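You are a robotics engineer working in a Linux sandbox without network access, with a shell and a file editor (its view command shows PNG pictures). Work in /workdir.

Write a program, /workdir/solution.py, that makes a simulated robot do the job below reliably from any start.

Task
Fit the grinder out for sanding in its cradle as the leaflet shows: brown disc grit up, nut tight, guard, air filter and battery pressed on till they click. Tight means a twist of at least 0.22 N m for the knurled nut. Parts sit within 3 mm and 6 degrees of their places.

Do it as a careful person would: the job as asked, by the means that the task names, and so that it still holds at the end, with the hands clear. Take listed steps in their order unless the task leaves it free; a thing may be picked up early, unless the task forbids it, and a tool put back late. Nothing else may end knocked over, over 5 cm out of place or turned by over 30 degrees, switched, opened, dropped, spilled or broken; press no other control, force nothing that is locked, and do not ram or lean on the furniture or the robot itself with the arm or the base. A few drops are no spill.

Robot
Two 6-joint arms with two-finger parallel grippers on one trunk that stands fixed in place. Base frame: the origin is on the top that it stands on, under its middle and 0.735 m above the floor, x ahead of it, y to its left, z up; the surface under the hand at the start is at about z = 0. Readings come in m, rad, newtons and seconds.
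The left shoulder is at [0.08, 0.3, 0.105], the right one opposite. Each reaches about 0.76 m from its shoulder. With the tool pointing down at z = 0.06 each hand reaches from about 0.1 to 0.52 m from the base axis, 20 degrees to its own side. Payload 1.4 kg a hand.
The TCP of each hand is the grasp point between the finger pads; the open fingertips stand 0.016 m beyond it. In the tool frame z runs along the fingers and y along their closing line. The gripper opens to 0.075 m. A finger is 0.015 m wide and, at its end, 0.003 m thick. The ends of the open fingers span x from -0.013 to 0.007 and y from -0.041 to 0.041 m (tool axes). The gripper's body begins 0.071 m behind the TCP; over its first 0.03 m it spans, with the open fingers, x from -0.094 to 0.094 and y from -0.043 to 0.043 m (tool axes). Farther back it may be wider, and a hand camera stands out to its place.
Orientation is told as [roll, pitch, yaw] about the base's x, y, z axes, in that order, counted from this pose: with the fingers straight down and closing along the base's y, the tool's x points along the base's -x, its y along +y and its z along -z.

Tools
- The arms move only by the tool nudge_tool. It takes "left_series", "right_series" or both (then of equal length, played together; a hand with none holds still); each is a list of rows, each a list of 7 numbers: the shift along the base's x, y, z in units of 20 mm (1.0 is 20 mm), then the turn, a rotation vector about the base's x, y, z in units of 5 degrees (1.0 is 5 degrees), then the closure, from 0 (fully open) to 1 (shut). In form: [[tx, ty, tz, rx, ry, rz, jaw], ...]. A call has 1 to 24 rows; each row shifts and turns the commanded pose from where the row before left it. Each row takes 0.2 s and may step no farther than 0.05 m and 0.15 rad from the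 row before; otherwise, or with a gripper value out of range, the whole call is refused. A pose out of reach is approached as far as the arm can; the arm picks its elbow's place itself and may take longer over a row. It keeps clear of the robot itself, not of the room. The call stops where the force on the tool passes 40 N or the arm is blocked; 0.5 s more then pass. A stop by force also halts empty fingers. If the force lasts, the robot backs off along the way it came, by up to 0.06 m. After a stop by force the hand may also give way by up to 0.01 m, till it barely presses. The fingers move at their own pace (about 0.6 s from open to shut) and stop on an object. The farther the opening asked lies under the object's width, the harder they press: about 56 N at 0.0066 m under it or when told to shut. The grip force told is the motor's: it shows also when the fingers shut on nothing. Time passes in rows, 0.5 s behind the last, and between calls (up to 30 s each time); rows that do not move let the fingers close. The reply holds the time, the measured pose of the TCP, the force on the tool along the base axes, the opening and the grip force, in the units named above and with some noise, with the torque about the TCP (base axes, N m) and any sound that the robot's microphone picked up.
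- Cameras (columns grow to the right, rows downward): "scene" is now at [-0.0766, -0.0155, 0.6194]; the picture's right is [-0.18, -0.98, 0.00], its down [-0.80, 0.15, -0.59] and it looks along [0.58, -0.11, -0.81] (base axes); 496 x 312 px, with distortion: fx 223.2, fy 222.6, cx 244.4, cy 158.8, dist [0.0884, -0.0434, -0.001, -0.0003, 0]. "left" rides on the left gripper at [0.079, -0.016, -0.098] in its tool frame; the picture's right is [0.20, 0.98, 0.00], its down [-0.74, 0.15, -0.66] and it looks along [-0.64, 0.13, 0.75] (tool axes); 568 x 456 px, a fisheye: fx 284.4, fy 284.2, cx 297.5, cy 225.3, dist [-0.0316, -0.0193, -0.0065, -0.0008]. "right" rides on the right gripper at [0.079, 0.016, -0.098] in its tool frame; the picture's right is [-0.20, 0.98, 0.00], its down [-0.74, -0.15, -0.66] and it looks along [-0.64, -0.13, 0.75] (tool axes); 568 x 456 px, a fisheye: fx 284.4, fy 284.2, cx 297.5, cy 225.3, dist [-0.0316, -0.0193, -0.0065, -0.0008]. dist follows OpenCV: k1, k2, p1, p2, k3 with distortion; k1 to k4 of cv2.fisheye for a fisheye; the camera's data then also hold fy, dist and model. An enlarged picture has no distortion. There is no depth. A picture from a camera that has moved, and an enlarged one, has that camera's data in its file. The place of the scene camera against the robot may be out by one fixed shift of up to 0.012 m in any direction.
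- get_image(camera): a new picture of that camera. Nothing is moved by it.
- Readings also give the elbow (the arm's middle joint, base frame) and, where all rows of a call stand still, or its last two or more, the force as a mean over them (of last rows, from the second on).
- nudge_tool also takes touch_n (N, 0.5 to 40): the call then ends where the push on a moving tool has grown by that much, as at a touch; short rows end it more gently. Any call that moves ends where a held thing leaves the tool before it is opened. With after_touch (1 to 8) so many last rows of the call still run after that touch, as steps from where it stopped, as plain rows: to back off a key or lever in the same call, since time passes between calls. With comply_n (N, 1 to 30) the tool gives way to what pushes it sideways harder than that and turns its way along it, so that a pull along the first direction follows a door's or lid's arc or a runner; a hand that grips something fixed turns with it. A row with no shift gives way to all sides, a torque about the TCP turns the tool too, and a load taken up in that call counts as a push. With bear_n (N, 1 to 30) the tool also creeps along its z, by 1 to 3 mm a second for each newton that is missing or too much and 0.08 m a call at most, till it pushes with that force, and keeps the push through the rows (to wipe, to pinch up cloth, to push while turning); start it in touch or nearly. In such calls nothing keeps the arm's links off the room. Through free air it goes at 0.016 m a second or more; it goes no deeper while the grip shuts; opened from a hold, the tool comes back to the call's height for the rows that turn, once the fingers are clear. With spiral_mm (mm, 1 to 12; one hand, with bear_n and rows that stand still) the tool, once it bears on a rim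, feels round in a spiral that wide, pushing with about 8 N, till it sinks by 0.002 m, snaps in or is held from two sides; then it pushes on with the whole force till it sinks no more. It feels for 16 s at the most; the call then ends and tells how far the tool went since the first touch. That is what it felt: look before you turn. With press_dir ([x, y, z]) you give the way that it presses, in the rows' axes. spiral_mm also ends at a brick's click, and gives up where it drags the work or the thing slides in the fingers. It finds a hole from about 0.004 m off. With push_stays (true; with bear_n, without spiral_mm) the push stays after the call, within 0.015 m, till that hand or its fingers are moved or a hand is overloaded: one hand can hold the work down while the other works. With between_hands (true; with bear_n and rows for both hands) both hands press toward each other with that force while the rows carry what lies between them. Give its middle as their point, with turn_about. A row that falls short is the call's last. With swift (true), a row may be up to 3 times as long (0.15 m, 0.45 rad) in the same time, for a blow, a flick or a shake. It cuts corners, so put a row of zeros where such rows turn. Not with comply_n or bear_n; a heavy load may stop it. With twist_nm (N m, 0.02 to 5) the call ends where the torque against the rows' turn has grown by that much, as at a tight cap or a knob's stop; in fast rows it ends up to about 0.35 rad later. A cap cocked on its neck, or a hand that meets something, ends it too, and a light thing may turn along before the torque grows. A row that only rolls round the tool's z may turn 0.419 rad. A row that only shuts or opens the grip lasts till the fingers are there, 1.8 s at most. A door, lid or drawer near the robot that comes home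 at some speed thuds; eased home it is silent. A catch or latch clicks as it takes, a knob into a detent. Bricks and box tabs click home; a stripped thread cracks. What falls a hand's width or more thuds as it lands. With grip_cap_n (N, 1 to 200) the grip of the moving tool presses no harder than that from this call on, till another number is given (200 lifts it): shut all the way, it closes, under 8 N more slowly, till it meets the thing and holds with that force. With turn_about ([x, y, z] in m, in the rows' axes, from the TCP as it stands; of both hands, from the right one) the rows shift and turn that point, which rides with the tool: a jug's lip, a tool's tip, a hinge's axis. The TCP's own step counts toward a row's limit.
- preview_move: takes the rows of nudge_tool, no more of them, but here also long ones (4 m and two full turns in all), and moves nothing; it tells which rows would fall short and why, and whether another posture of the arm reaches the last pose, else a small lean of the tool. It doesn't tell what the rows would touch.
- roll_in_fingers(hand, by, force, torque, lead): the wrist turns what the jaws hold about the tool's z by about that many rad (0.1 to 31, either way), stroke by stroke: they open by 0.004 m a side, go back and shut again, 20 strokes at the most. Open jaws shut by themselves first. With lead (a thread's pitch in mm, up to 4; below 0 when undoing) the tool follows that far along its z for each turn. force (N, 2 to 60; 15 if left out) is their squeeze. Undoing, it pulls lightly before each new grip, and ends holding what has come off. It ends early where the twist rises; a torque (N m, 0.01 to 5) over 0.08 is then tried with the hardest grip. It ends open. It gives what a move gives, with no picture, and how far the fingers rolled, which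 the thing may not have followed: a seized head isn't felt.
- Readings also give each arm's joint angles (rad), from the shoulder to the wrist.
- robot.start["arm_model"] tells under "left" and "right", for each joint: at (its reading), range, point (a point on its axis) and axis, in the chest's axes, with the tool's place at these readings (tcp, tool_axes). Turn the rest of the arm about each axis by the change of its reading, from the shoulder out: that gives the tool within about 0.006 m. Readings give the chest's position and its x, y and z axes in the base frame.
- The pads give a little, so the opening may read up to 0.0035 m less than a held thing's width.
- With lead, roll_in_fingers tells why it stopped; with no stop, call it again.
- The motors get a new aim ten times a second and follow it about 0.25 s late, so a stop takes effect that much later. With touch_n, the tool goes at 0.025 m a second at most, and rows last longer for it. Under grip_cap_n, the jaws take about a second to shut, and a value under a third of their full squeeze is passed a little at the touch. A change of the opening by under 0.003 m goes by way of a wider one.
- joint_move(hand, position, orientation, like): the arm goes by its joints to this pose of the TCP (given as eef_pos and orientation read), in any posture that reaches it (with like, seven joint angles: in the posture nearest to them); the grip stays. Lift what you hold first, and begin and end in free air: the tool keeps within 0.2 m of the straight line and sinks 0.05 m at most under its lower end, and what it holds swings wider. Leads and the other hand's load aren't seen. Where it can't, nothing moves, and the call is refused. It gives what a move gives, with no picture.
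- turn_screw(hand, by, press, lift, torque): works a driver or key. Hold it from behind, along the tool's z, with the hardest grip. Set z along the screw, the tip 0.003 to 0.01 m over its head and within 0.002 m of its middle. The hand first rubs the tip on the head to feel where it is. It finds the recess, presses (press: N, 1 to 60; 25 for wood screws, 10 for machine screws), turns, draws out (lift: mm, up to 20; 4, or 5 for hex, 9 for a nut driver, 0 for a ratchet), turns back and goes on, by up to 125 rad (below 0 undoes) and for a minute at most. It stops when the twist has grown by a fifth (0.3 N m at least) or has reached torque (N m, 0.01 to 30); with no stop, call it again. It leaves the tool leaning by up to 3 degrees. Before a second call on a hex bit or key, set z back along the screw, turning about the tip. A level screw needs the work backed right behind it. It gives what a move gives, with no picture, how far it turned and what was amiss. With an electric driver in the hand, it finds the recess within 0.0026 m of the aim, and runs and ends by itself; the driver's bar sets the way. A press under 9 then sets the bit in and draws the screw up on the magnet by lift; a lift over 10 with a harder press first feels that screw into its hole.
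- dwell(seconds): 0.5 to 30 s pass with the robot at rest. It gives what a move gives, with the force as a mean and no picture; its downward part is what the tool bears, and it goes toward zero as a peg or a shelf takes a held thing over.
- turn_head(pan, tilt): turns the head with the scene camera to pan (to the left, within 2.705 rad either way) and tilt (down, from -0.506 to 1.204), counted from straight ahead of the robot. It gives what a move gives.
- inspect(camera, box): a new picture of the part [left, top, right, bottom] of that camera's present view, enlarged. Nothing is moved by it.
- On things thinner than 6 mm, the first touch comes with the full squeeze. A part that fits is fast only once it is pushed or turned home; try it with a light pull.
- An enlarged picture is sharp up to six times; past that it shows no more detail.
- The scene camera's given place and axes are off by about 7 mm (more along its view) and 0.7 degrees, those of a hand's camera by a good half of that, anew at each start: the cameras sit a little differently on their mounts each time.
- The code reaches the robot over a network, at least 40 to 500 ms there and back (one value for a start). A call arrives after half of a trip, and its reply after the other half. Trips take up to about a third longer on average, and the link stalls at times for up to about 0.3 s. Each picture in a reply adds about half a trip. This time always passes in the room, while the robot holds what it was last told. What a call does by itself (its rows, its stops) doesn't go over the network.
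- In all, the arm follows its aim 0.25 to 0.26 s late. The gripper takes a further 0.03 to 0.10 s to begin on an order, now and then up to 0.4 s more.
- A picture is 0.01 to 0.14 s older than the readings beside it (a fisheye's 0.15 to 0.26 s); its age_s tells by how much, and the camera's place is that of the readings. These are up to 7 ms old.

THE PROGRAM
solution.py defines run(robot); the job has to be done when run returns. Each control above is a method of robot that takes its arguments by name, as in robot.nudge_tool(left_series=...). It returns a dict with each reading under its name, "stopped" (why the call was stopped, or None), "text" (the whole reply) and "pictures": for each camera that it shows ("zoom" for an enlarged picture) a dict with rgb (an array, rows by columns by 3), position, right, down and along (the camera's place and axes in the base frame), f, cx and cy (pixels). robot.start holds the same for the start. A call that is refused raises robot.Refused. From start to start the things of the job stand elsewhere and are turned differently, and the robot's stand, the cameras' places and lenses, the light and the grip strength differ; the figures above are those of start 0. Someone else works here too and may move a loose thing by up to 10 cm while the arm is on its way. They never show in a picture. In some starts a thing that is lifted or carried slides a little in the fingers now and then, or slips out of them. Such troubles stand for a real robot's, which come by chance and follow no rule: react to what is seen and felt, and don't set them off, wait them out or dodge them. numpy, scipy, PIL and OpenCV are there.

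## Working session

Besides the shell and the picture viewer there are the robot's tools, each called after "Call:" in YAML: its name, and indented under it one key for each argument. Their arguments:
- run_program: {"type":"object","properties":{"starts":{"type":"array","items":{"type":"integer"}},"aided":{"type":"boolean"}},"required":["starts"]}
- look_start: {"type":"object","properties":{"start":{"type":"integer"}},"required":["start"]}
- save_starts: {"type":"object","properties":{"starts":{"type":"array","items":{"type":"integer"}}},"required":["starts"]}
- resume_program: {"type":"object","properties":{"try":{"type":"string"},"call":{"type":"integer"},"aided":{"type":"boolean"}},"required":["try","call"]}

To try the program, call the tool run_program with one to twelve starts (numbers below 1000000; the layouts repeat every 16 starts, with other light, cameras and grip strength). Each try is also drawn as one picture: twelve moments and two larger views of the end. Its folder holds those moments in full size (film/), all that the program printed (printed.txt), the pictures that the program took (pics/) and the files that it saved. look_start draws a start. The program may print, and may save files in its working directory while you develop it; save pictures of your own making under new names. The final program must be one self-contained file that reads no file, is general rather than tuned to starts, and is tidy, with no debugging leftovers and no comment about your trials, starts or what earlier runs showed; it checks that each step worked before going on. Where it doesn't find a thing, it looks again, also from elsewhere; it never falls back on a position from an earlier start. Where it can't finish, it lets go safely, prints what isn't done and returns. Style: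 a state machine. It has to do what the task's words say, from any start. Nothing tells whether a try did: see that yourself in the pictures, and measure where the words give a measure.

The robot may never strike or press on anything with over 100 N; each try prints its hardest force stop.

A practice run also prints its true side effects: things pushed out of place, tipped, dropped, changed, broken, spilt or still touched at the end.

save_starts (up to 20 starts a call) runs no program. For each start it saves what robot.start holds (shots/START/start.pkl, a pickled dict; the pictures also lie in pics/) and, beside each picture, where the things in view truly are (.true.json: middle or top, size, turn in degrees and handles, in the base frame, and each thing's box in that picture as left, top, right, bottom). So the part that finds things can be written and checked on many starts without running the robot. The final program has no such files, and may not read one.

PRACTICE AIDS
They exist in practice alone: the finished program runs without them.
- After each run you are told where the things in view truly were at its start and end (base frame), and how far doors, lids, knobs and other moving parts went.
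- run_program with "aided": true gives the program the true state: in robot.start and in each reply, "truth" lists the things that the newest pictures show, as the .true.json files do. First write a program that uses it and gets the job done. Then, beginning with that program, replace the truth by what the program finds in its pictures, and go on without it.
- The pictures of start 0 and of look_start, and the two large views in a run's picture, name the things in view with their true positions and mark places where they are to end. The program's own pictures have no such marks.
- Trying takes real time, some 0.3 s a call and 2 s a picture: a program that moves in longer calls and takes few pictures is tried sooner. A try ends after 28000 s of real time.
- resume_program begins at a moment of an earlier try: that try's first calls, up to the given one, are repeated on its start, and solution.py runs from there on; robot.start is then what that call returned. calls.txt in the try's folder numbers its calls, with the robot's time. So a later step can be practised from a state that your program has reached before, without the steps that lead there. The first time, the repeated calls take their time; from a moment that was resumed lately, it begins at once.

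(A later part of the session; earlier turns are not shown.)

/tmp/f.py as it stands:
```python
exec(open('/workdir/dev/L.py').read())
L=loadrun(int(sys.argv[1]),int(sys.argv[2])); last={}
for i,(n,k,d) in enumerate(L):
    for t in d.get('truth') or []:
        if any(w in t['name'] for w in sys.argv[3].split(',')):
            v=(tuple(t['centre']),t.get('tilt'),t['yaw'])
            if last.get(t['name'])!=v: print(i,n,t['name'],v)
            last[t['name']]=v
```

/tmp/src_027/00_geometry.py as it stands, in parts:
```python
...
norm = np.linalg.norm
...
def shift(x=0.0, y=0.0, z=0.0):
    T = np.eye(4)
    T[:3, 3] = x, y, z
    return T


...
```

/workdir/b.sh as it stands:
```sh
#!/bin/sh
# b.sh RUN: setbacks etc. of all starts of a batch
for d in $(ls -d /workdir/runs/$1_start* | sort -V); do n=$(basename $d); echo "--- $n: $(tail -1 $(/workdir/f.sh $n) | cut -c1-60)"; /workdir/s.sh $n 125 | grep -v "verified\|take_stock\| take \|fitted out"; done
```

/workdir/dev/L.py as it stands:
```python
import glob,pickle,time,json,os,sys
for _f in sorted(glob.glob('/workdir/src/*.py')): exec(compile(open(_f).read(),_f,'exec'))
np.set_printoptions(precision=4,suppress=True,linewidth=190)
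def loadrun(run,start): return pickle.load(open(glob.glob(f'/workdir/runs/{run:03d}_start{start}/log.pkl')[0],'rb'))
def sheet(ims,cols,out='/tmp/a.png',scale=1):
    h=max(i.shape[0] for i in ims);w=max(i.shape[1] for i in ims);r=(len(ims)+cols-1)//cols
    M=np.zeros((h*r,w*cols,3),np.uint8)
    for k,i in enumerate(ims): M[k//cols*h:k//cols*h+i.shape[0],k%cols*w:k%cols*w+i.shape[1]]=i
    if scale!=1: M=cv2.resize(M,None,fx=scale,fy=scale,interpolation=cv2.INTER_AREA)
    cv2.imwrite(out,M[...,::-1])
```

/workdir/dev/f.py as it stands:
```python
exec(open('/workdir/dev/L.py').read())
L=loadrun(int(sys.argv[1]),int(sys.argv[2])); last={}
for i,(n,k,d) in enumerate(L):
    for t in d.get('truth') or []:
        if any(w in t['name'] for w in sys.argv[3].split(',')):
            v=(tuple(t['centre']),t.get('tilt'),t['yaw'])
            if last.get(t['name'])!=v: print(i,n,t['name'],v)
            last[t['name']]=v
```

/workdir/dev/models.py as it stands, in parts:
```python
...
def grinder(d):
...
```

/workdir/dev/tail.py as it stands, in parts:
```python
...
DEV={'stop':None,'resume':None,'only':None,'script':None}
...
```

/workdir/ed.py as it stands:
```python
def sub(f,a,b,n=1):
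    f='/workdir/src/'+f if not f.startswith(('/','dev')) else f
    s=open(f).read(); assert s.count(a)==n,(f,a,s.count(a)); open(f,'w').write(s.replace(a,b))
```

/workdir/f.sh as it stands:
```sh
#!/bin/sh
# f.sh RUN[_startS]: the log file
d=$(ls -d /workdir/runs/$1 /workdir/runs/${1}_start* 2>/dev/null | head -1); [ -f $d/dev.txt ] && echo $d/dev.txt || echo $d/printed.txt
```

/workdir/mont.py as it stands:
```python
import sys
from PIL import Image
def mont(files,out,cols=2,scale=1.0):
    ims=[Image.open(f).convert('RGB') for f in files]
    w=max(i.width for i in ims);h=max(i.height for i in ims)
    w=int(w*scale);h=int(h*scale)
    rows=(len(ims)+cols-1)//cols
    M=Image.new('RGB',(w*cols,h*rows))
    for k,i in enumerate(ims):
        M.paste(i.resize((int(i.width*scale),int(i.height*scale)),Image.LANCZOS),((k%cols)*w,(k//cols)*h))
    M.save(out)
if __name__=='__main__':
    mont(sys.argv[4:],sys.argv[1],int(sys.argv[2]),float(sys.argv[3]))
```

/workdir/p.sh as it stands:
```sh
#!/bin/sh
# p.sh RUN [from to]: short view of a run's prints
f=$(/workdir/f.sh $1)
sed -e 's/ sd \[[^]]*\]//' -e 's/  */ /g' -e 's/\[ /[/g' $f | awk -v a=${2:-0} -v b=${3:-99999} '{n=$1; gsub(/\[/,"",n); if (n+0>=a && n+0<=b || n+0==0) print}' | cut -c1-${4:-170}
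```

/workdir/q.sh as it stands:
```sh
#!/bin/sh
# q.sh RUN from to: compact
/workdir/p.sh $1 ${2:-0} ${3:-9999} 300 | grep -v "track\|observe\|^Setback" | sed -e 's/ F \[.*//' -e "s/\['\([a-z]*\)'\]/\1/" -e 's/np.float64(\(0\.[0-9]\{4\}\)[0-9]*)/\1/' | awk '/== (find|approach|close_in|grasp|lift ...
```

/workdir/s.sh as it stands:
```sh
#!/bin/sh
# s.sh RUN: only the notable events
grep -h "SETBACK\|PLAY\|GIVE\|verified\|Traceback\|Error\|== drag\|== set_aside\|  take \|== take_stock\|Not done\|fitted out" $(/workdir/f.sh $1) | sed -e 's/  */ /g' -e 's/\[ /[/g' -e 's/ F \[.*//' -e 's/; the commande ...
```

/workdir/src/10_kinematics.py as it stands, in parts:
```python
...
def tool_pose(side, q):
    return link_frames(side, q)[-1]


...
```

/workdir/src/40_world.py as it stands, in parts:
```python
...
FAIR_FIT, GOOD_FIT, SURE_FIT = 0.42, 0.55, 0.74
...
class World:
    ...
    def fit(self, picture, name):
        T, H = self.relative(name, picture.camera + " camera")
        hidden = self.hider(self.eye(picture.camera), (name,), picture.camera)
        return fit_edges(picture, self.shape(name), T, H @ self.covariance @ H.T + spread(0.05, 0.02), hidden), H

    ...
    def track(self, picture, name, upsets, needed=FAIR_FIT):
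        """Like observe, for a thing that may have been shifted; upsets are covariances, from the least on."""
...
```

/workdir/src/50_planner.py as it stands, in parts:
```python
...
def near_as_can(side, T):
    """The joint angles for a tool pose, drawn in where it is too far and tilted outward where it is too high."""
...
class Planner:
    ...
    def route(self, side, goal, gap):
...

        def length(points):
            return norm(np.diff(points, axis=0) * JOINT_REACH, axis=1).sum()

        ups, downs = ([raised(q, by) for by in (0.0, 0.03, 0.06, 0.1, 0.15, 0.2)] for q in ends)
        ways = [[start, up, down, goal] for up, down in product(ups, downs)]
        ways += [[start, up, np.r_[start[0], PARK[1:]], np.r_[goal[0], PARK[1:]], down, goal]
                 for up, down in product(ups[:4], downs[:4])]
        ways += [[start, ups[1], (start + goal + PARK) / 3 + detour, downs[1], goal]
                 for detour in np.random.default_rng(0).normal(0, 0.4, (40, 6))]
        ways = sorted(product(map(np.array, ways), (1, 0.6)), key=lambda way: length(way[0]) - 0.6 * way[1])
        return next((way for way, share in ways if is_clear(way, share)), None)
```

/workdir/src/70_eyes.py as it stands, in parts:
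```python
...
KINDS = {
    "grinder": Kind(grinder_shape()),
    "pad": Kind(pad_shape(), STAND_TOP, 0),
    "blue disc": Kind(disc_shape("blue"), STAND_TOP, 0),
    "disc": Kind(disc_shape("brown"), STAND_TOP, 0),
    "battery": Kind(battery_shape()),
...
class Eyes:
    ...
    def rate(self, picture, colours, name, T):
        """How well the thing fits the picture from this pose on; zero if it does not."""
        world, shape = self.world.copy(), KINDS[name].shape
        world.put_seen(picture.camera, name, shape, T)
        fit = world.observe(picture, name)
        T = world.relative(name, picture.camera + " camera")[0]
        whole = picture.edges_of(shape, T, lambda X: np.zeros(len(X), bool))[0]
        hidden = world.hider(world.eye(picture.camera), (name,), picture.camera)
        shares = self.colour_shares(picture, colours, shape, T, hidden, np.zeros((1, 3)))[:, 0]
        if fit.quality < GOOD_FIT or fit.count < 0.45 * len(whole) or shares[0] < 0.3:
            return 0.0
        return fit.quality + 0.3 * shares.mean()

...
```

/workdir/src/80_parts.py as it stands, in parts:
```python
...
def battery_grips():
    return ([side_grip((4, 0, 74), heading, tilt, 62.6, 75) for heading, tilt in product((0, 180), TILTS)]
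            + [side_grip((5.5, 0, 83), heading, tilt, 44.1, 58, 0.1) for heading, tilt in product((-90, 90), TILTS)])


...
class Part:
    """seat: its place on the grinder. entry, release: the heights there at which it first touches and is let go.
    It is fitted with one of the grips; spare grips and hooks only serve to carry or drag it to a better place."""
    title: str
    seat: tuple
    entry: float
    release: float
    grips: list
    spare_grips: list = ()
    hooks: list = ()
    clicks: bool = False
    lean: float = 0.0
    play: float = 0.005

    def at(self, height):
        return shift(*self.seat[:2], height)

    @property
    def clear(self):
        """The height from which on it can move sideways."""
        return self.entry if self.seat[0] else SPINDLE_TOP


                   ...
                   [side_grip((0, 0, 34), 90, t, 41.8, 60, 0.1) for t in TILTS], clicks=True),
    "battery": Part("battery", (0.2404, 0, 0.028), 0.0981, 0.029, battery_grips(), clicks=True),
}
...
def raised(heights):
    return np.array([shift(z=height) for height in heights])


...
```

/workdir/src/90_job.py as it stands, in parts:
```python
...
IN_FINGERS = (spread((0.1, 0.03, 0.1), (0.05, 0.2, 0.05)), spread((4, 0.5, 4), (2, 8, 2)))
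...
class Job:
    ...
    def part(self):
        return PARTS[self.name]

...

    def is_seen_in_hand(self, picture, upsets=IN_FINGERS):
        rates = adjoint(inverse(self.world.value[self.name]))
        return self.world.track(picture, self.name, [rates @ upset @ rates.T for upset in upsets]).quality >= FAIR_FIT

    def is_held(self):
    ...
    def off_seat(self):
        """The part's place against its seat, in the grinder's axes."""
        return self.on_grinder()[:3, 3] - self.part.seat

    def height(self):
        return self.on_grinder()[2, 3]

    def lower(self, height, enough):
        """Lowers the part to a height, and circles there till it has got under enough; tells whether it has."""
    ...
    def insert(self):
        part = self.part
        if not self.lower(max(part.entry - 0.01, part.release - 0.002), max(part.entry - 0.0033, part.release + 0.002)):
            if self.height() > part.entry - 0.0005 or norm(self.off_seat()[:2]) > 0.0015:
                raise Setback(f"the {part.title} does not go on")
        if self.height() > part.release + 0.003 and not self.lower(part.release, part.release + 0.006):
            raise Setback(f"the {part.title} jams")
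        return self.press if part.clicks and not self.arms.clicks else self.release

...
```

```bash
cd /workdir; cat > /tmp/e.py <<'E'
from ed import sub
sub('90_job.py','''        return self.world.track(picture, self.name, [rates @ upset @ rates.T for upset in upsets]).quality >= FAIR_FIT
''','''        fit = self.world.track(picture, self.name, [rates @ upset @ rates.T for upset in upsets])
        return fit.quality >= FAIR_FIT or (not fit.count and not KINDS[self.name].level)
''')
sub('90_job.py','''    def is_seen_in_hand(self, picture, upsets=IN_FINGERS):
''','''    def is_seen_in_hand(self, picture, upsets=IN_FINGERS):
        """Where the part is hidden, the fingers' opening has to vouch for it."""
''')
sub('70_eyes.py','fit.count < 0.45 * len(whole) or','fit.count < max(30, 0.45 * len(whole)) or')
sub('80_parts.py','''    """seat: its place on the grinder. entry, release: the heights there at which it first touches and is let go.
''','''    """seat: its place on the grinder. entry, release: the heights there at which it first touches and is let go.
    By lead_in below its entry it can no longer sit on a rim.
''')
sub('80_parts.py','''    play: float = 0.005
''','''    play: float = 0.005
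    lead_in: float = 0.0033
''')
sub('80_parts.py','(0.2404, 0, 0.028), 0.0981, 0.029, battery_grips(), clicks=True)','(0.2404, 0, 0.028), 0.105, 0.029, battery_grips(), clicks=True, lead_in=0.011)')
sub('90_job.py','''        if not self.lower(max(part.entry - 0.01, part.release - 0.002), max(part.entry - 0.0033, part.release + 0.002)):''',
'''        inside = part.entry - part.lead_in
        if not self.lower(max(inside - 0.0067, part.release - 0.002), max(inside, part.release + 0.002)):''')
sub('90_job.py','''            if self.height() > part.entry - 0.0005 or norm(self.off_seat()[:2]) > 0.0015:''','''            if self.height() > inside + 0.0028 or norm(self.off_seat()[:2]) > 0.0015:''')
sub('50_planner.py','''        ways += [[start, ups[1], (start''','''        backs = [near_as_can(side, tool_pose(side, start) @ shift(z=-by)) for by in (0.025, 0.05)]
        ways += [[start, back, raised(back, by), down, goal] for back, by, down in product(backs, (0.06, 0.12, 0.18), downs[:3])]
        ways += [[start, ups[1], (start''')
E
PYTHONPATH=. python3 /tmp/e.py && ./go.py -c "DEV['skip']=1; DEV['setbacks']=6; DEV['turns']=0.3"
```

```text
(no output)
```

Call:
run_program:
  starts: [32,33,34,35,36,37,38,39,40,41,42,43]
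  aided: true

```text
start 32: the program ran to its end; ended at 703 s after 278 calls; force stops 0; side effects: none; picture: runs/035_start32/film.png
truly, at the start (base frame, m): steel flange middle [0.204, 0.011, 0.004], turned 80.0 degrees; red backing pad middle [0.28, 0.14, 0.069], turned -90.0 degrees; brown sanding disc middle [0.42, 0.14, 0.061], turned -90.0 degrees; black guard middle [0.282, -0.467, 0.027], turned 73.0 degrees; knurled nut middle [0.416, 0.071, 0.007], turned -121.0 degrees; orange air filter middle [0.123, -0.175, 0.022], turned 45.0 degrees; battery pack middle [0.272, -0.17, 0.05], turned -176.0 degrees; blue sanding disc middle [0.36, 0.27, 0.061], turned -90.0 degrees; cordless grinder middle [0.411, -0.106, 0.096], turned -90.0 degrees; torch middle [0.67, 0.34, 0.022], turned -102.0 degrees; leaflet middle [0.66, -0.058, 0.133], turned -89.0 degrees; lid middle [0.67, -0.57, 0.153], turned -80.0 degrees; penetrating oil can middle [0.67, -0.57, 0.081], turned -80.0 degrees
truly, at the end (base frame, m): red backing pad middle [0.359, -0.01, 0.143], turned -71.0 degrees; brown sanding disc middle [0.359, -0.011, 0.153], turned -59.0 degrees; black guard middle [0.359, -0.022, 0.132], turned -90.0 degrees; knurled nut middle [0.359, -0.01, 0.168], turned 180.0 degrees; orange air filter middle [0.359, -0.162, 0.08], turned -90.0 degrees; battery pack middle [0.359, -0.252, 0.078], turned -89.0 degrees; blue sanding disc middle [0.36, 0.27, 0.061], turned -90.0 degrees; lid middle [0.67, -0.57, 0.153], turned -80.0 degrees
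Setback: the knurled nut is no longer where it was.
The grinder is fitted out for sanding.

start 33: the program ran to its end; ended at 567 s after 231 calls; force stops 0; side effects: none; picture: runs/035_start33/film.png
truly, at the start (base frame, m): steel flange middle [0.276, 0.173, 0.004], turned 78.0 degrees; red backing pad middle [0.28, 0.24, 0.069], turned -90.0 degrees; brown sanding disc middle [0.42, 0.24, 0.061], turned -90.0 degrees; black guard middle [0.193, -0.317, 0.027], turned -173.0 degrees; knurled nut middle [0.316, -0.274, 0.007], turned 83.0 degrees; orange air filter middle [0.197, -0.071, 0.022], turned 14.0 degrees; battery pack middle [0.512, -0.333, 0.05], turned 126.0 degrees; blue sanding disc middle [0.36, 0.37, 0.061], turned -90.0 degrees; cordless grinder middle [0.411, -0.006, 0.096], turned -90.0 degrees; torch middle [0.67, 0.44, 0.022], turned -102.0 degrees; leaflet middle [0.631, 0.068, 0.133], turned -94.0 degrees; lid middle [0.67, -0.47, 0.153], turned -80.0 degrees; penetrating oil can middle [0.67, -0.47, 0.081], turned -80.0 degrees
truly, at the end (base frame, m): red backing pad middle [0.359, 0.09, 0.143], turned -93.0 degrees; brown sanding disc middle [0.36, 0.091, 0.153], turned -136.0 degrees; black guard middle [0.36, 0.079, 0.132], turned -90.0 degrees; knurled nut middle [0.329, 0.108, 0.159], turned 39.0 degrees; orange air filter middle [0.197, -0.071, 0.022], turned 14.0 degrees; battery pack middle [0.512, -0.333, 0.05], turned 126.0 degrees; blue sanding disc middle [0.36, 0.37, 0.061], turned -90.0 degrees; cordless grinder middle [0.411, -0.006, 0.096], turned -90.0 degrees; torch middle [0.67, 0.44, 0.022], turned -102.0 degrees; leaflet middle [0.631, 0.068, 0.133], turned -94.0 degrees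; lid middle [0.67, -0.47, 0.153], turned -80.0 degrees; penetrating oil can middle [0.67, -0.47, 0.081], turned -80.0 degrees
Setback: the nut is not on the spindle.
Setback: the nut was not found.
Setback: the nut was not found.
Setback: the nut was not found.

start 34: the program ran to its end; ended at 712 s after 322 calls; force stops 0; side effects: none; picture: runs/035_start34/film.png
truly, at the start (base frame, m): steel flange middle [0.266, -0.083, 0.004], turned -161.0 degrees; red backing pad middle [0.28, 0.24, 0.069], turned -90.0 degrees; brown sanding disc middle [0.42, 0.24, 0.061], turned -90.0 degrees; black guard middle [0.259, -0.251, 0.027], turned -76.0 degrees; knurled nut middle [0.465, 0.019, 0.007], turned 35.0 degrees; orange air filter middle [0.257, 0.081, 0.022], turned 110.0 degrees; battery pack middle [0.512, -0.233, 0.05], turned 68.0 degrees; blue sanding disc middle [0.36, 0.37, 0.061], turned -90.0 degrees; cordless grinder middle [0.411, -0.006, 0.096], turned -90.0 degrees; torch middle [0.67, 0.44, 0.022], turned -102.0 degrees; lid middle [0.67, -0.47, 0.153], turned -80.0 degrees; penetrating oil can middle [0.67, -0.47, 0.081], turned -80.0 degrees; leaflet middle [0.636, 0.059, 0.133], turned -85.0 degrees
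truly, at the end (base frame, m): red backing pad middle [0.358, 0.087, 0.143], turned -91.0 degrees; brown sanding disc middle [0.358, 0.087, 0.153], turned -136.0 degrees; black guard middle [0.359, 0.076, 0.132], turned -90.0 degrees; knurled nut middle [0.359, 0.087, 0.168], turned -170.0 degrees; orange air filter middle [0.359, -0.065, 0.08], turned -90.0 degrees; battery pack middle [0.359, -0.155, 0.078], turned -90.0 degrees; blue sanding disc middle [0.36, 0.37, 0.061], turned -90.0 degrees; lid middle [0.67, -0.47, 0.153], turned -80.0 degrees; penetrating oil can middle [0.67, -0.47, 0.081], turned -80.0 degrees
Setback: the arm was stopped on its way.
Setback: the knurled nut does not go on.
The grinder is fitted out for sanding.

start 35: the program ran to its end; ended at 711 s after 293 calls; force stops 0; side effects: none; picture: runs/035_start35/film.png
truly, at the start (base frame, m): steel flange middle [0.451, 0.125, 0.004], turned -169.0 degrees; red backing pad middle [0.28, 0.24, 0.069], turned -90.0 degrees; brown sanding disc middle [0.42, 0.24, 0.061], turned -90.0 degrees; black guard middle [0.168, -0.156, 0.027], turned 80.0 degrees; knurled nut middle [0.463, 0.047, 0.007], turned 98.0 degrees; orange air filter middle [0.128, 0.039, 0.022], turned 142.0 degrees; battery pack middle [0.427, -0.332, 0.05], turned -32.0 degrees; blue sanding disc middle [0.36, 0.37, 0.061], turned -90.0 degrees; cordless grinder middle [0.411, -0.006, 0.096], turned -90.0 degrees; torch middle [0.67, 0.44, 0.022], turned -102.0 degrees; lid middle [0.67, -0.47, 0.153], turned -80.0 degrees; leaflet middle [0.666, 0.095, 0.133], turned -91.0 degrees; penetrating oil can middle [0.67, -0.47, 0.081], turned -80.0 degrees
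truly, at the end (base frame, m): steel flange middle [0.358, 0.09, 0.13], turned -152.0 degrees; red backing pad middle [0.359, 0.09, 0.143], turned -134.0 degrees; brown sanding disc middle [0.358, 0.091, 0.153], turned -132.0 degrees; black guard middle [0.358, 0.078, 0.132], turned -89.0 degrees; knurled nut middle [0.358, 0.089, 0.16], turned -84.0 degrees; orange air filter middle [0.36, -0.062, 0.08], turned 91.0 degrees; battery pack middle [0.362, -0.152, 0.078], turned -89.0 degrees; blue sanding disc middle [0.36, 0.37, 0.061], turned -90.0 degrees; lid middle [0.67, -0.47, 0.153], turned -80.0 degrees; penetrating oil can middle [0.67, -0.47, 0.081], turned -80.0 degrees
Setback: the steel flange has less room than it seemed.
The grinder is fitted out for sanding.

start 36: the program ran to its end; ended at 784 s after 307 calls; force stops 0; side effects: none; picture: runs/035_start36/film.png
truly, at the start (base frame, m): steel flange middle [0.266, 0.071, 0.004], turned -172.0 degrees; red backing pad middle [0.28, 0.24, 0.069], turned -90.0 degrees; brown sanding disc middle [0.42, 0.24, 0.061], turned -90.0 degrees; black guard middle [0.118, -0.108, 0.027], turned 0.0 degrees; knurled nut middle [0.312, -0.285, 0.007], turned 119.0 degrees; orange air filter middle [0.536, -0.317, 0.022], turned -178.0 degrees; battery pack middle [0.418, -0.188, 0.05], turned -3.0 degrees; blue sanding disc middle [0.36, 0.37, 0.061], turned -90.0 degrees; cordless grinder middle [0.411, -0.006, 0.096], turned -90.0 degrees; torch middle [0.67, 0.44, 0.022], turned -102.0 degrees; lid middle [0.67, -0.47, 0.153], turned -80.0 degrees; penetrating oil can middle [0.67, -0.47, 0.081], turned -80.0 degrees; leaflet middle [0.625, 0.035, 0.133], turned -95.0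 degrees
truly, at the end (base frame, m): red backing pad middle [0.36, 0.088, 0.143], turned -92.0 degrees; brown sanding disc middle [0.36, 0.087, 0.153], turned -75.0 degrees; black guard middle [0.36, 0.076, 0.132], turned -90.0 degrees; knurled nut middle [0.359, 0.088, 0.168], turned -31.0 degrees; orange air filter middle [0.36, -0.064, 0.08], turned -90.0 degrees; battery pack middle [0.336, -0.216, 0.026], turned -174.0 degrees; blue sanding disc middle [0.36, 0.37, 0.061], turned -90.0 degrees; cordless grinder middle [0.41, -0.008, 0.096], turned -90.0 degrees; leaflet middle [0.625, 0.035, 0.133], turned -95.0 degrees; lid middle [0.67, -0.47, 0.153], turned -80.0 degrees; torch middle [0.67, 0.44, 0.022], turned -102.0 degrees; penetrating oil can middle [0.67, -0.47, 0.081], turned -80.0 degrees
Setback: the arm was stopped on its way.
Setback: the battery was not found.
Setback: the battery was not found.
Setback: the battery was not found.
Setback: the battery was not found.

start 37: the program ran to its end; ended at 420 s after 177 calls; force stops 0; side effects: none; picture: runs/035_start37/film.png
truly, at the start (base frame, m): steel flange middle [0.274, 0.01, 0.004], turned -48.0 degrees; red backing pad middle [0.28, 0.24, 0.069], turned -90.0 degrees; brown sanding disc middle [0.42, 0.24, 0.061], turned -90.0 degrees; black guard middle [0.418, -0.328, 0.027], turned 77.0 degrees; knurled nut middle [0.196, -0.077, 0.007], turned 147.0 degrees; orange air filter middle [0.22, 0.15, 0.022], turned 92.0 degrees; battery pack middle [0.409, -0.198, 0.05], turned 64.0 degrees; blue sanding disc middle [0.36, 0.37, 0.061], turned -90.0 degrees; cordless grinder middle [0.411, -0.006, 0.096], turned -90.0 degrees; torch middle [0.67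, 0.44, 0.022], turned -102.0 degrees; lid middle [0.67, -0.47, 0.153], turned -80.0 degrees; penetrating oil can middle [0.67, -0.47, 0.081], turned -80.0 degrees; leaflet middle [0.631, -0.026, 0.133], turned -91.0 degrees
truly, at the end (base frame, m): steel flange middle [0.36, 0.091, 0.13], turned -7.0 degrees; red backing pad middle [0.347, 0.203, 0.009], turned 142.0 degrees; brown sanding disc middle [0.42, 0.24, 0.061], turned -90.0 degrees; black guard middle [0.36, 0.079, 0.132], turned -90.0 degrees; knurled nut middle [0.196, -0.077, 0.007], turned 147.0 degrees; orange air filter middle [0.22, 0.15, 0.022], turned 92.0 degrees; battery pack middle [0.409, -0.198, 0.05], turned 64.0 degrees; blue sanding disc middle [0.36, 0.37, 0.061], turned -90.0 degrees; torch middle [0.67, 0.44, 0.022], turned -102.0 degrees; lid middle [0.67, -0.47, 0.153], turned -80.0 degrees; cordless grinder middle [0.411, -0.006, 0.096], turned -90.0 degrees
Setback: the backing pad is not in the hand.
Setback: the pad was not found.
Setback: the pad was not found.
Setback: the pad was not found.
Setback: the pad was not found.

start 38: the program ran to its end; ended at 598 s after 280 calls; force stops 0; side effects: none; picture: runs/035_start38/film.png
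truly, at the start (base frame, m): steel flange middle [0.082, 0.124, 0.004], turned -48.0 degrees; red backing pad middle [0.28, 0.24, 0.069], turned -90.0 degrees; brown sanding disc middle [0.42, 0.24, 0.061], turned -90.0 degrees; black guard middle [0.346, -0.379, 0.027], turned -16.0 degrees; knurled nut middle [0.271, -0.128, 0.007], turned -115.0 degrees; orange air filter middle [0.212, 0.032, 0.022], turned -35.0 degrees; battery pack middle [0.472, -0.26, 0.05], turned -13.0 degrees; blue sanding disc middle [0.36, 0.37, 0.061], turned -90.0 degrees; cordless grinder middle [0.411, -0.006, 0.096], turned -90.0 degrees; torch middle [0.67, 0.44, 0.022], turned -102.0 degrees; lid middle [0.67, -0.47, 0.153], turned -80.0 degrees; penetrating oil can middle [0.67, -0.47, 0.081], turned -80.0 degrees; leaflet middle [0.639, 0.017, 0.133], turned -83.0 degrees
truly, at the end (base frame, m): steel flange middle [0.359, 0.087, 0.13], turned 72.0 degrees; red backing pad middle [0.359, 0.087, 0.143], turned -88.0 degrees; brown sanding disc middle [0.359, 0.087, 0.153], turned -73.0 degrees; black guard middle [0.359, 0.076, 0.132], turned -90.0 degrees; knurled nut middle [0.358, 0.087, 0.168], turned -179.0 degrees; orange air filter middle [0.36, -0.065, 0.08], turned -89.0 degrees; battery pack middle [0.36, -0.154, 0.078], turned -89.0 degrees; blue sanding disc middle [0.36, 0.37, 0.061], turned -90.0 degrees; lid middle [0.67, -0.47, 0.153], turned -80.0 degrees; penetrating oil can middle [0.67, -0.47, 0.081], turned -80.0 degrees
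Setback: the guard is no longer where it was.
Setback: the air filter did not click.
The grinder is fitted out for sanding.

start 39: the program ran to its end; ended at 656 s after 276 calls; force stops 0; side effects: none; picture: runs/035_start39/film.png
truly, at the start (base frame, m): steel flange middle [0.346, 0.186, 0.004], turned -5.0 degrees; red backing pad middle [0.28, 0.24, 0.069], turned -90.0 degrees; brown sanding disc middle [0.42, 0.24, 0.061], turned -90.0 degrees; black guard middle [0.256, -0.306, 0.027], turned 89.0 degrees; knurled nut middle [0.492, -0.063, 0.007], turned 174.0 degrees; orange air filter middle [0.261, -0.116, 0.022], turned -46.0 degrees; battery pack middle [0.393, -0.411, 0.05], turned 170.0 degrees; blue sanding disc middle [0.36, 0.37, 0.061], turned -90.0 degrees; cordless grinder middle [0.411, -0.006, 0.096], turned -90.0 degrees; torch middle [0.67, 0.44, 0.022], turned -102.0 degrees; lid middle [0.67, -0.47, 0.153], turned -80.0 degrees; penetrating oil can middle [0.67, -0.47, 0.081], turned -80.0 degrees; leaflet middle [0.647, -0.002, 0.133], turned -90.0 degrees
truly, at the end (base frame, m): red backing pad middle [0.358, 0.09, 0.143], turned -97.0 degrees; brown sanding disc middle [0.357, 0.09, 0.153], turned -135.0 degrees; black guard middle [0.359, 0.079, 0.132], turned -89.0 degrees; knurled nut middle [0.358, 0.09, 0.168], turned 10.0 degrees; orange air filter middle [0.359, -0.062, 0.08], turned 91.0 degrees; battery pack middle [0.36, -0.152, 0.078], turned -90.0 degrees; blue sanding disc middle [0.36, 0.37, 0.061], turned -90.0 degrees; lid middle [0.67, -0.47, 0.153], turned -80.0 degrees
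The grinder is fitted out for sanding.

start 40: the program ran to its end; ended at 643 s after 273 calls; force stops 0; side effects: none; picture: runs/035_start40/film.png
truly, at the start (base frame, m): steel flange middle [0.245, 0.145, 0.004], turned -68.0 degrees; red backing pad middle [0.28, 0.24, 0.069], turned -90.0 degrees; brown sanding disc middle [0.42, 0.24, 0.061], turned -90.0 degrees; black guard middle [0.256, -0.237, 0.027], turned -147.0 degrees; knurled nut middle [0.486, 0.088, 0.007], turned 169.0 degrees; orange air filter middle [0.385, -0.252, 0.022], turned 146.0 degrees; battery pack middle [0.515, -0.236, 0.05], turned 176.0 degrees; blue sanding disc middle [0.36, 0.37, 0.061], turned -90.0 degrees; cordless grinder middle [0.411, -0.006, 0.096], turned -90.0 degrees; torch middle [0.67, 0.44, 0.022], turned -102.0 degrees; lid middle [0.67, -0.47, 0.153], turned -80.0 degrees; penetrating oil can middle [0.67, -0.47, 0.081], turned -80.0 degrees; leaflet middle [0.661, -0.019, 0.133], turned -89.0 degrees
truly, at the end (base frame, m): red backing pad middle [0.358, 0.09, 0.143], turned -90.0 degrees; brown sanding disc middle [0.358, 0.09, 0.153], turned -133.0 degrees; black guard middle [0.359, 0.078, 0.132], turned -90.0 degrees; knurled nut middle [0.359, 0.09, 0.168], turned 3.0 degrees; orange air filter middle [0.359, -0.062, 0.08], turned -90.0 degrees; battery pack middle [0.36, -0.152, 0.078], turned -89.0 degrees; blue sanding disc middle [0.36, 0.37, 0.061], turned -90.0 degrees; lid middle [0.67, -0.47, 0.153], turned -80.0 degrees; penetrating oil can middle [0.67, -0.47, 0.081], turned -80.0 degrees
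Setback: the battery is no longer where it was.
The grinder is fitted out for sanding.

start 41: the program ran to its end; ended at 668 s after 270 calls; force stops 0; side effects: none; picture: runs/035_start41/film.png
truly, at the start (base frame, m): steel flange middle [0.44, 0.08, 0.004], turned 91.0 degrees; red backing pad middle [0.28, 0.24, 0.069], turned -90.0 degrees; brown sanding disc middle [0.42, 0.24, 0.061], turned -90.0 degrees; black guard middle [0.198, -0.321, 0.027], turned -17.0 degrees; knurled nut middle [0.433, -0.199, 0.007], turned -1.0 degrees; orange air filter middle [0.325, -0.329, 0.022], turned 101.0 degrees; battery pack middle [0.259, -0.05, 0.05], turned 61.0 degrees; blue sanding disc middle [0.36, 0.37, 0.061], turned -90.0 degrees; cordless grinder middle [0.411, -0.006, 0.096], turned -90.0 degrees; torch middle [0.67, 0.44, 0.022], turned -102.0 degrees; lid middle [0.67, -0.47, 0.153], turned -80.0 degrees; penetrating oil can middle [0.67, -0.47, 0.081], turned -80.0 degrees; leaflet middle [0.646, -0.03, 0.133], turned -93.0 degrees
truly, at the end (base frame, m): steel flange middle [0.361, 0.09, 0.13], turned 58.0 degrees; red backing pad middle [0.361, 0.091, 0.143], turned -92.0 degrees; brown sanding disc middle [0.359, 0.091, 0.153], turned -75.0 degrees; black guard middle [0.36, 0.079, 0.132], turned -89.0 degrees; knurled nut middle [0.355, 0.088, 0.168], turned 53.0 degrees; orange air filter middle [0.325, -0.329, 0.022], turned 101.0 degrees; battery pack middle [0.259, -0.05, 0.05], turned 61.0 degrees; blue sanding disc middle [0.36, 0.37, 0.061], turned -90.0 degrees; lid middle [0.67, -0.47, 0.153], turned -80.0 degrees; penetrating oil can middle [0.67, -0.47, 0.081], turned -80.0 degrees
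Setback: the knurled nut is no longer where it was.
Setback: the nut is not on the spindle.
Setback: the nut was not found.
Setback: the nut was not found.
Setback: the nut was not found.

start 42: the program ran to its end; ended at 759 s after 294 calls; force stops 0; side effects: none; picture: runs/035_start42/film.png
truly, at the start (base frame, m): steel flange middle [0.16, 0.165, 0.004], turned -163.0 degrees; red backing pad middle [0.28, 0.34, 0.069], turned -90.0 degrees; brown sanding disc middle [0.42, 0.34, 0.061], turned -90.0 degrees; black guard middle [0.084, -0.142, 0.027], turned -138.0 degrees; knurled nut middle [0.453, 0.198, 0.007], turned 120.0 degrees; orange air filter middle [0.262, -0.087, 0.022], turned -127.0 degrees; battery pack middle [0.43, -0.123, 0.05], turned 140.0 degrees; blue sanding disc middle [0.36, 0.47, 0.061], turned -90.0 degrees; cordless grinder middle [0.411, 0.094, 0.096], turned -90.0 degrees; lid middle [0.67, -0.37, 0.153], turned -80.0 degrees; penetrating oil can middle [0.67, -0.37, 0.081], turned -80.0 degrees; torch middle [0.67, 0.54, 0.022], turned -102.0 degrees; leaflet middle [0.643, 0.0, 0.133], turned -89.0 degrees
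truly, at the end (base frame, m): steel flange middle [0.359, 0.19, 0.13], turned 36.0 degrees; red backing pad middle [0.359, 0.191, 0.143], turned -90.0 degrees; brown sanding disc middle [0.358, 0.191, 0.153], turned -121.0 degrees; black guard middle [0.359, 0.179, 0.132], turned -90.0 degrees; knurled nut middle [0.359, 0.19, 0.168], turned 42.0 degrees; orange air filter middle [0.36, 0.038, 0.08], turned -90.0 degrees; battery pack middle [0.36, -0.052, 0.078], turned -90.0 degrees; blue sanding disc middle [0.36, 0.47, 0.061], turned -90.0 degrees; lid middle [0.67, -0.37, 0.153], turned -80.0 degrees
Setback: the knurled nut has less room than it seemed.
The grinder is fitted out for sanding.

start 43: the program ran to its end; ended at 807 s after 319 calls; force stops 0; side effects: none; picture: runs/035_start43/film.png
truly, at the start (base frame, m): steel flange middle [0.296, -0.198, 0.004], turned 159.0 degrees; red backing pad middle [0.28, 0.29, 0.069], turned -90.0 degrees; brown sanding disc middle [0.42, 0.29, 0.061], turned -90.0 degrees; black guard middle [0.213, -0.313, 0.027], turned 72.0 degrees; knurled nut middle [0.21, 0.049, 0.007], turned -42.0 degrees; orange air filter middle [0.217, -0.164, 0.022], turned -76.0 degrees; battery pack middle [0.476, -0.143, 0.05], turned -49.0 degrees; blue sanding disc middle [0.36, 0.42, 0.061], turned -90.0 degrees; cordless grinder middle [0.411, 0.044, 0.096], turned -90.0 degrees; lid middle [0.67, -0.42, 0.153], turned -80.0 degrees; penetrating oil can middle [0.67, -0.42, 0.081], turned -80.0 degrees; torch middle [0.67, 0.49, 0.022], turned -102.0 degrees; leaflet middle [0.635, 0.014, 0.133], turned -92.0 degrees
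truly, at the end (base frame, m): red backing pad middle [0.361, 0.14, 0.143], turned -104.0 degrees; brown sanding disc middle [0.361, 0.14, 0.153], turned -136.0 degrees; black guard middle [0.36, 0.129, 0.132], turned -90.0 degrees; knurled nut middle [0.36, 0.14, 0.168], turned -76.0 degrees; orange air filter middle [0.36, -0.012, 0.08], turned -91.0 degrees; battery pack middle [0.36, -0.102, 0.078], turned -89.0 degrees; blue sanding disc middle [0.36, 0.42, 0.061], turned -90.0 degrees; lid middle [0.67, -0.42, 0.153], turned -80.0 degrees; penetrating oil can middle [0.67, -0.42, 0.081], turned -80.0 degrees
Setback: the guard is no longer where it was.
Setback: the guard does not go on.
Setback: the steel flange is not in the hand.
The grinder is fitted out for sanding.
```

```bash
cd /workdir; ./b.sh 035 | grep -v "== drag\|== set_aside"
```

```text
--- 035_start32: [278  997s] == finish [] right 
[155 559s] SETBACK the knurled nut is no longer where it was
--- 035_start33: [231  766s] == take_stock ['nut'] left  TRUE [329. 108. 159.
[178 598s] SETBACK the nut is not on the spindle
[191 649s] SETBACK the nut was not found
[211 707s] SETBACK the nut was not found
[231 766s] SETBACK the nut was not found
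--- 035_start34: [322 1113s] == finish [] right 
[55 182s] PLAY stopped in row 11 (left hand): the held thing left the tool
[55 182s] SETBACK the arm was stopped on its way
[183 596s] SETBACK the knurled nut does not go on
--- 035_start35: [293  996s] == finish [] right 
[83 309s] SETBACK the steel flange has less room than it seemed
--- 035_start36: [307 1031s] == take_stock ['battery'] left  TRUE [ 336. -216
[239 815s] PLAY stopped in row 9 (right hand): the held thing left the tool
[239 815s] SETBACK the arm was stopped on its way
[245 839s] SETBACK the battery was not found
[265 911s] SETBACK the battery was not found
[287 974s] SETBACK the battery was not found
[307 1031s] SETBACK the battery was not found
--- 035_start37: [177  560s] == take_stock ['pad'] left  TRUE [347. 203.   9.
[101 344s] PLAY stopped in row 9 (left hand): the held thing left the tool
[101 344s] SETBACK the backing pad is not in the hand
[114 383s] SETBACK the pad was not found
[135 437s] SETBACK the pad was not found
[156 497s] SETBACK the pad was not found
[177 560s] SETBACK the pad was not found
--- 035_start38: [280  926s] == finish [] right 
[12 44s] SETBACK the guard is no longer where it was
[224 746s] SETBACK the air filter did not click
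--- 035_start39: [276  909s] == finish [] right 
--- 035_start40: [273  942s] == finish [] right 
[236 817s] SETBACK the battery is no longer where it was
--- 035_start41: [270  860s] == take_stock ['nut'] left  TRUE [355.  88. 168.
[182 602s] SETBACK the knurled nut is no longer where it was
[215 709s] SETBACK the nut is not on the spindle
[227 745s] SETBACK the nut was not found
[249 800s] SETBACK the nut was not found
[270 860s] SETBACK the nut was not found
--- 035_start42: [294 1030s] == finish [] right 
[175 633s] SETBACK the knurled nut has less room than it seemed
--- 035_start43: [319 1085s] == finish [] right 
[12 58s] SETBACK the guard is no longer where it was
[60 231s] SETBACK the guard does not go on
[113 419s] PLAY stopped in row 9 (right hand): the held thing left the tool
[113 419s] SETBACK the steel flange is not in the hand
```

```bash
cd /workdir; for a in "34 flange 52 58" "36 battery 234 241" "37 pad 96 103" "43 flange 108 116"; do set -- $a; echo "--- $1"; python3 dev/f.py 35 $1 $2 | awk -v a=$3 -v b=$4 '$1>=a && $1<=b' | cut -c1-90; done; echo; ./q.sh 035_start33 160 182 140 | grep -v "^\[0 "; python3 dev/f.py 35 33 nut | tail -8;  ./q.sh 035_start41 200 216 140 | grep -v "^\[0 "; python3 dev/f.py 35 41 nut | tail -8
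```

```text
--- 34
52 nudge_tool steel flange ((0.266, -0.079, 0.004), 0, -159.0)
53 nudge_tool steel flange ((0.265, -0.077, 0.053), 1, -160.0)
55 nudge_tool steel flange ((0.225, -0.019, 0.004), 0, -21.0)
--- 36
237 nudge_tool battery pack ((0.41, -0.192, 0.096), 2, -3.0)
238 inspect battery pack ((0.41, -0.192, 0.097), 2, -3.0)
239 nudge_tool battery pack ((0.336, -0.216, 0.026), 90, -174.0)
--- 37
98 nudge_tool red backing pad ((0.282, 0.238, 0.072), 16, -91.0)
99 nudge_tool red backing pad ((0.283, 0.237, 0.099), 23, -93.0)
100 nudge_tool red backing pad ((0.283, 0.236, 0.099), 23, -93.0)
101 nudge_tool red backing pad ((0.347, 0.203, 0.009), 180, 142.0)
--- 43
112 nudge_tool steel flange ((0.297, -0.197, 0.004), 0, 160.0)
113 nudge_tool steel flange ((0.298, -0.196, 0.004), 0, 163.0)

[162 547s] seat off [1.5 -0.3 33.7] lean 1.1 yaw 121.2 TRUE [331. 107. 200.] z191 tilt 4 yaw 40.0 gap 38.3
[162 547s] align nut right
[165 559s] seat off [-0.2 1.2 21.4] lean 0.3 yaw 119.2 TRUE [331. 108. 186.] z177 tilt 5 yaw 38.0 gap 38.3
[166 563s] settle miss [-1.7 0.1 0.8]
[167 567s] settle miss [-0.1 0.7 1.6]
[168 570s] seat off [-0.7 -0.1 17.6] lean 0.1 yaw 120.1 TRUE [330. 109. 182.] z173 tilt 5 yaw 39.0 gap 38.3
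[168 570s] insert nut right
[171 578s] seat off [-0. -0. 4.6] lean 0.2 yaw 119.9 TRUE [330. 108. 168.] z159 tilt 5 yaw 39.0 gap 38.3
[171 578s] release nut right
[173 583s] == reach_nut nut right off [-0. -0. 4.6] lean 0.2 yaw 119.9 TRUE [329. 108. 159.] z151 tilt 2 yaw 39.0 gap 52.2
[178 598s] on_seat ('left', 0.1575) None off [-0. -0. 4.6] lean 0.0 yaw 120.0 TRUE [329. 108. 159.] z151 tilt 2 yaw 39.0 gap 56.1
[178 598s] SETBACK the nut is not on the spindle
[178 598s] == take_stock nut left TRUE [329. 108. 159.] z151 tilt 2 yaw 39.0 gap 56.1
[181 606s] find nut left
159 nudge_tool knurled nut ((0.38, -0.075, 0.2), 9, 59.0)
160 nudge_tool knurled nut ((0.33, 0.107, 0.199), 4, 40.0)
161 inspect knurled nut ((0.331, 0.107, 0.2), 4, 40.0)
163 nudge_tool knurled nut ((0.331, 0.108, 0.186), 5, 38.0)
166 nudge_tool knurled nut ((0.328, 0.108, 0.181), 5, 39.0)
167 nudge_tool knurled nut ((0.33, 0.109, 0.182), 5, 39.0)
169 nudge_tool knurled nut ((0.33, 0.108, 0.168), 5, 39.0)
172 nudge_tool knurled nut ((0.329, 0.108, 0.159), 2, 39.0)
[202 664s] seat off [-0.5 -1.6 22. ] lean 1.0 yaw 120.5 TRUE [357. 90. 183.] z176 tilt 0 yaw 45.0 gap 38.1
[203 668s] settle miss [0.8 -0.4 0.4]
[204 671s] settle miss [-0. -0.3 2.3]
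[205 674s] seat off [-0.1 2.9 16.8] lean 0.7 yaw 119.1 TRUE [359. 89. 178.] z171 tilt 1 yaw 44.0 gap 38.1
[205 674s] insert nut right
[208 688s] seat off [0.7 -1.8 9.8] lean 0.1 yaw 120.4 TRUE [357. 89. 171.] z164 tilt 1 yaw 45.0 gap 38.1
[208 688s] release nut right
[210 695s] == reach_nut nut right off [0.7 -1.8 9.8] lean 0.1 yaw 120.4 TRUE [355. 88. 168.] z150 tilt 25 yaw 53.0 gap 52.0
[215 709s] on_seat ('left', np.float64(0.161)) None off [-0. 0. 8.] lean 0.0 yaw 120.0 TRUE [355. 88. 168.] z150 tilt 25 yaw 53.0 gap 56.3
[215 709s] SETBACK the nut is not on the spindle
[215 709s] == take_stock nut left TRUE [355. 88. 168.] z150 tilt 25 yaw 53.0 gap 56.3
196 nudge_tool knurled nut ((0.36, 0.083, 0.197), 0, 43.0)
197 nudge_tool knurled nut ((0.356, 0.086, 0.196), 1, 44.0)
200 nudge_tool knurled nut ((0.358, 0.09, 0.183), 0, 45.0)
202 inspect knurled nut ((0.357, 0.09, 0.183), 0, 45.0)
203 nudge_tool knurled nut ((0.36, 0.089, 0.176), 1, 44.0)
204 nudge_tool knurled nut ((0.359, 0.089, 0.178), 1, 44.0)
206 nudge_tool knurled nut ((0.357, 0.089, 0.171), 1, 45.0)
209 nudge_tool knurled nut ((0.355, 0.088, 0.168), 25, 53.0)
```

```bash
cd /workdir; ./p.sh 035_start33 155 172 140 | grep -v "^\[0 "; ./p.sh 035_start41 194 209 140 | grep -v "^\[0 \|settle"; python3 mont.py /tmp/a.png 4 0.55 $(ls runs/035_start33/ov/1{6[0-9],7[01]}.jpg 2>/dev/null) $(ls runs/035_start41/ov/20[0-8].jpg)
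```

```text
[155 521s] take right direct 1.27 miss [-0.6 0.4 -1.7]
[155 522s] == grasp ['nut'] right TRUE [316. -274. 7.] z0 tilt 0 yaw 83.0 gap 56.1 F [-2.6 -6.7 9.8]
[156 523s] == lift ['nut'] right TRUE [318. -273. 7.] z0 tilt 0 yaw 84.0 gap 38.3 F [-2.1 -3.5 6.4]
[158 530s] track right nut q0.83 n103 d [-2.4 0.2 -1.2] [0.4 1.1 0. ]
[158 530s] == carry ['nut'] right TRUE [315. -272. 58.] z50 tilt 1 yaw 84.0 gap 38.3 F [-0.1 -0.9 -3.9]
[161 542s] track scene grinder q0.49 n194 d [0. -0. 0.] [0. -0. 0.]
[161 543s] track scene nut q0.21 n36 d [0. 0. 0.] [0. 0. 0.]
[162 547s] track right grinder q0.36 n287 d [0. 0. 0.] [0. 0. 0.]
[162 547s] track right nut q0.81 n104 d [0.6 -0.1 -0.3] [-0. 0.2 -0.1]
[162 547s] seat off [1.5 -0.3 33.7] lean 1.1 yaw 121.2 TRUE [331. 107. 200.] z191 tilt 4 yaw 40.0 gap 38.3 F [-3.6 -8.8 -6.4]
[162 547s] == align ['nut'] right off [1.5 -0.3 33.7] lean 1.1 yaw 121.2 TRUE [331. 107. 200.] z191 tilt 4 yaw 40.0 gap 38.3 F [-3.6 -8.8 -6
[164 555s] track right grinder q0.33 n267 d [0. 0. 0.] [0. 0. 0.]
[164 555s] track right nut q0.82 n104 d [0.2 -0. -0.1] [-0. 0. -0.]
[165 558s] track scene grinder q0.59 n235 d [0. -0. -0.] [0. -0. 0.]
[165 559s] track scene nut q0.30 n29 d [0. 0. 0.] [0. 0. 0.]
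[165 559s] seat off [-0.2 1.2 21.4] lean 0.3 yaw 119.2 TRUE [331. 108. 186.] z177 tilt 5 yaw 38.0 gap 38.3 F [4.8 6.1 2.5]
[166 563s] settle miss [-1.7 0.1 0.8]
[167 567s] settle miss [-0.1 0.7 1.6]
[168 570s] track right grinder q0.35 n248 d [0. 0. 0.] [0. 0. 0.]
[168 570s] track right nut q0.82 n104 d [0. -0. -0.] [-0. 0. -0.]
[168 570s] seat off [-0.7 -0.1 17.6] lean 0.1 yaw 120.1 TRUE [330. 109. 182.] z173 tilt 5 yaw 39.0 gap 38.3 F [4.7 6.6 2.8]
[168 570s] == insert ['nut'] right off [-0.7 -0.1 17.6] lean 0.1 yaw 120.1 TRUE [330. 109. 182.] z173 tilt 5 yaw 39.0 gap 38.3 F [4.7 6.6 2.
[170 576s] track right grinder q0.32 n180 d [0. 0. 0.] [0. 0. 0.]
[170 576s] track right nut q0.79 n104 d [-0.1 0. 0. ] [0. -0.1 0. ]
[171 578s] track scene grinder q0.62 n213 d [0. 0. 0.] [0. -0. 0.]
[171 578s] track scene nut q0.27 n23 d [0. 0. 0.] [0. 0. 0.]
[171 578s] seat off [-0. -0. 4.6] lean 0.2 yaw 119.9 TRUE [330. 108. 168.] z159 tilt 5 yaw 39.0 gap 38.3 F [4.9 6.9 2.5]
[171 578s] == release ['nut'] right off [-0. -0. 4.6] lean 0.2 yaw 119.9 TRUE [330. 108. 168.] z159 tilt 5 yaw 39.0 gap 38.3 F [4.9 6.9 2.5]
[195 639s] track right nut q0.83 n100 d [1.5 -0.1 -0.8] [-0. -0.1 -0. ]
[195 639s] == carry ['nut'] right TRUE [384. -230. 54.] z46 tilt 2 yaw 0.0 gap 38.1 F [0.3 1. -5.5]
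[198 649s] track scene grinder q0.67 n201 d [-0. -0.1 0.1] [-0. -0. 0.]
[198 649s] track scene nut q0.80 n52 d [-1.7 0.6 -1.9] [-0.1 0.4 0.2]
[199 652s] track right grinder q0.66 n275 d [-0. -1.6 -0.2] [-0.3 0.1 0.1]
[199 652s] track right nut q0.77 n101 d [2.7 -0.4 -0.8] [0. -0.1 -0.5]
[199 652s] seat off [2.5 -0.9 34.3] lean 0.8 yaw 119.8 TRUE [356. 86. 196.] z189 tilt 1 yaw 44.0 gap 38.1 F [-4.9 -7.2 -7.2]
[199 652s] == align ['nut'] right off [2.5 -0.9 34.3] lean 0.8 yaw 119.8 TRUE [356. 86. 196.] z189 tilt 1 yaw 44.0 gap 38.1 F [-4.9 -7.2 -7.
[201 661s] track right grinder q0.64 n256 d [-1. 0.1 1.2] [0.1 0.2 0.1]
[201 661s] track right nut q0.77 n102 d [0.1 -0. -0. ] [0. -0. -0.]
[202 663s] track scene grinder q0.70 n214 d [-0. -0.1 0. ] [-0. -0. 0.]
[202 664s] track scene nut q0.79 n47 d [-3. 0.4 0.4] [0. 0.5 0.5]
[202 664s] seat off [-0.5 -1.6 22. ] lean 1.0 yaw 120.5 TRUE [357. 90. 183.] z176 tilt 0 yaw 45.0 gap 38.1 F [4.9 8.1 4. ]
[205 673s] track right grinder q0.65 n231 d [-1.3 -0.3 1.1] [0. 0.2 0.1]
[205 674s] track right nut q0.78 n102 d [2.5 -0.4 -0.4] [-0.1 -0.5 -0.6]
[205 674s] seat off [-0.1 2.9 16.8] lean 0.7 yaw 119.1 TRUE [359. 89. 178.] z171 tilt 1 yaw 44.0 gap 38.1 F [4.5 7.6 3.6]
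[205 674s] == insert ['nut'] right off [-0.1 2.9 16.8] lean 0.7 yaw 119.1 TRUE [359. 89. 178.] z171 tilt 1 yaw 44.0 gap 38.1 F [4.5 7.6 3.6]
[207 684s] track right grinder q0.66 n199 d [-0.3 -0.3 0.3] [-0. 0.1 0.1]
[207 684s] track right nut q0.79 n102 d [-0.1 0. 0. ] [0. -0. 0.]
[208 688s] track scene grinder q0.71 n186 d [-0. -0. 0.1] [-0. -0. 0.]
[208 688s] track scene nut q0.77 n40 d [-2.6 0.3 0.4] [0. 0.5 0.4]
[208 688s] seat off [0.7 -1.8 9.8] lean 0.1 yaw 120.4 TRUE [357. 89. 171.] z164 tilt 1 yaw 45.0 gap 38.1 F [4. 5.4 2.1]
[208 688s] == release ['nut'] right off [0.7 -1.8 9.8] lean 0.1 yaw 120.4 TRUE [357. 89. 171.] z164 tilt 1 yaw 45.0 gap 38.1 F [4. 5.4 2.1]
```

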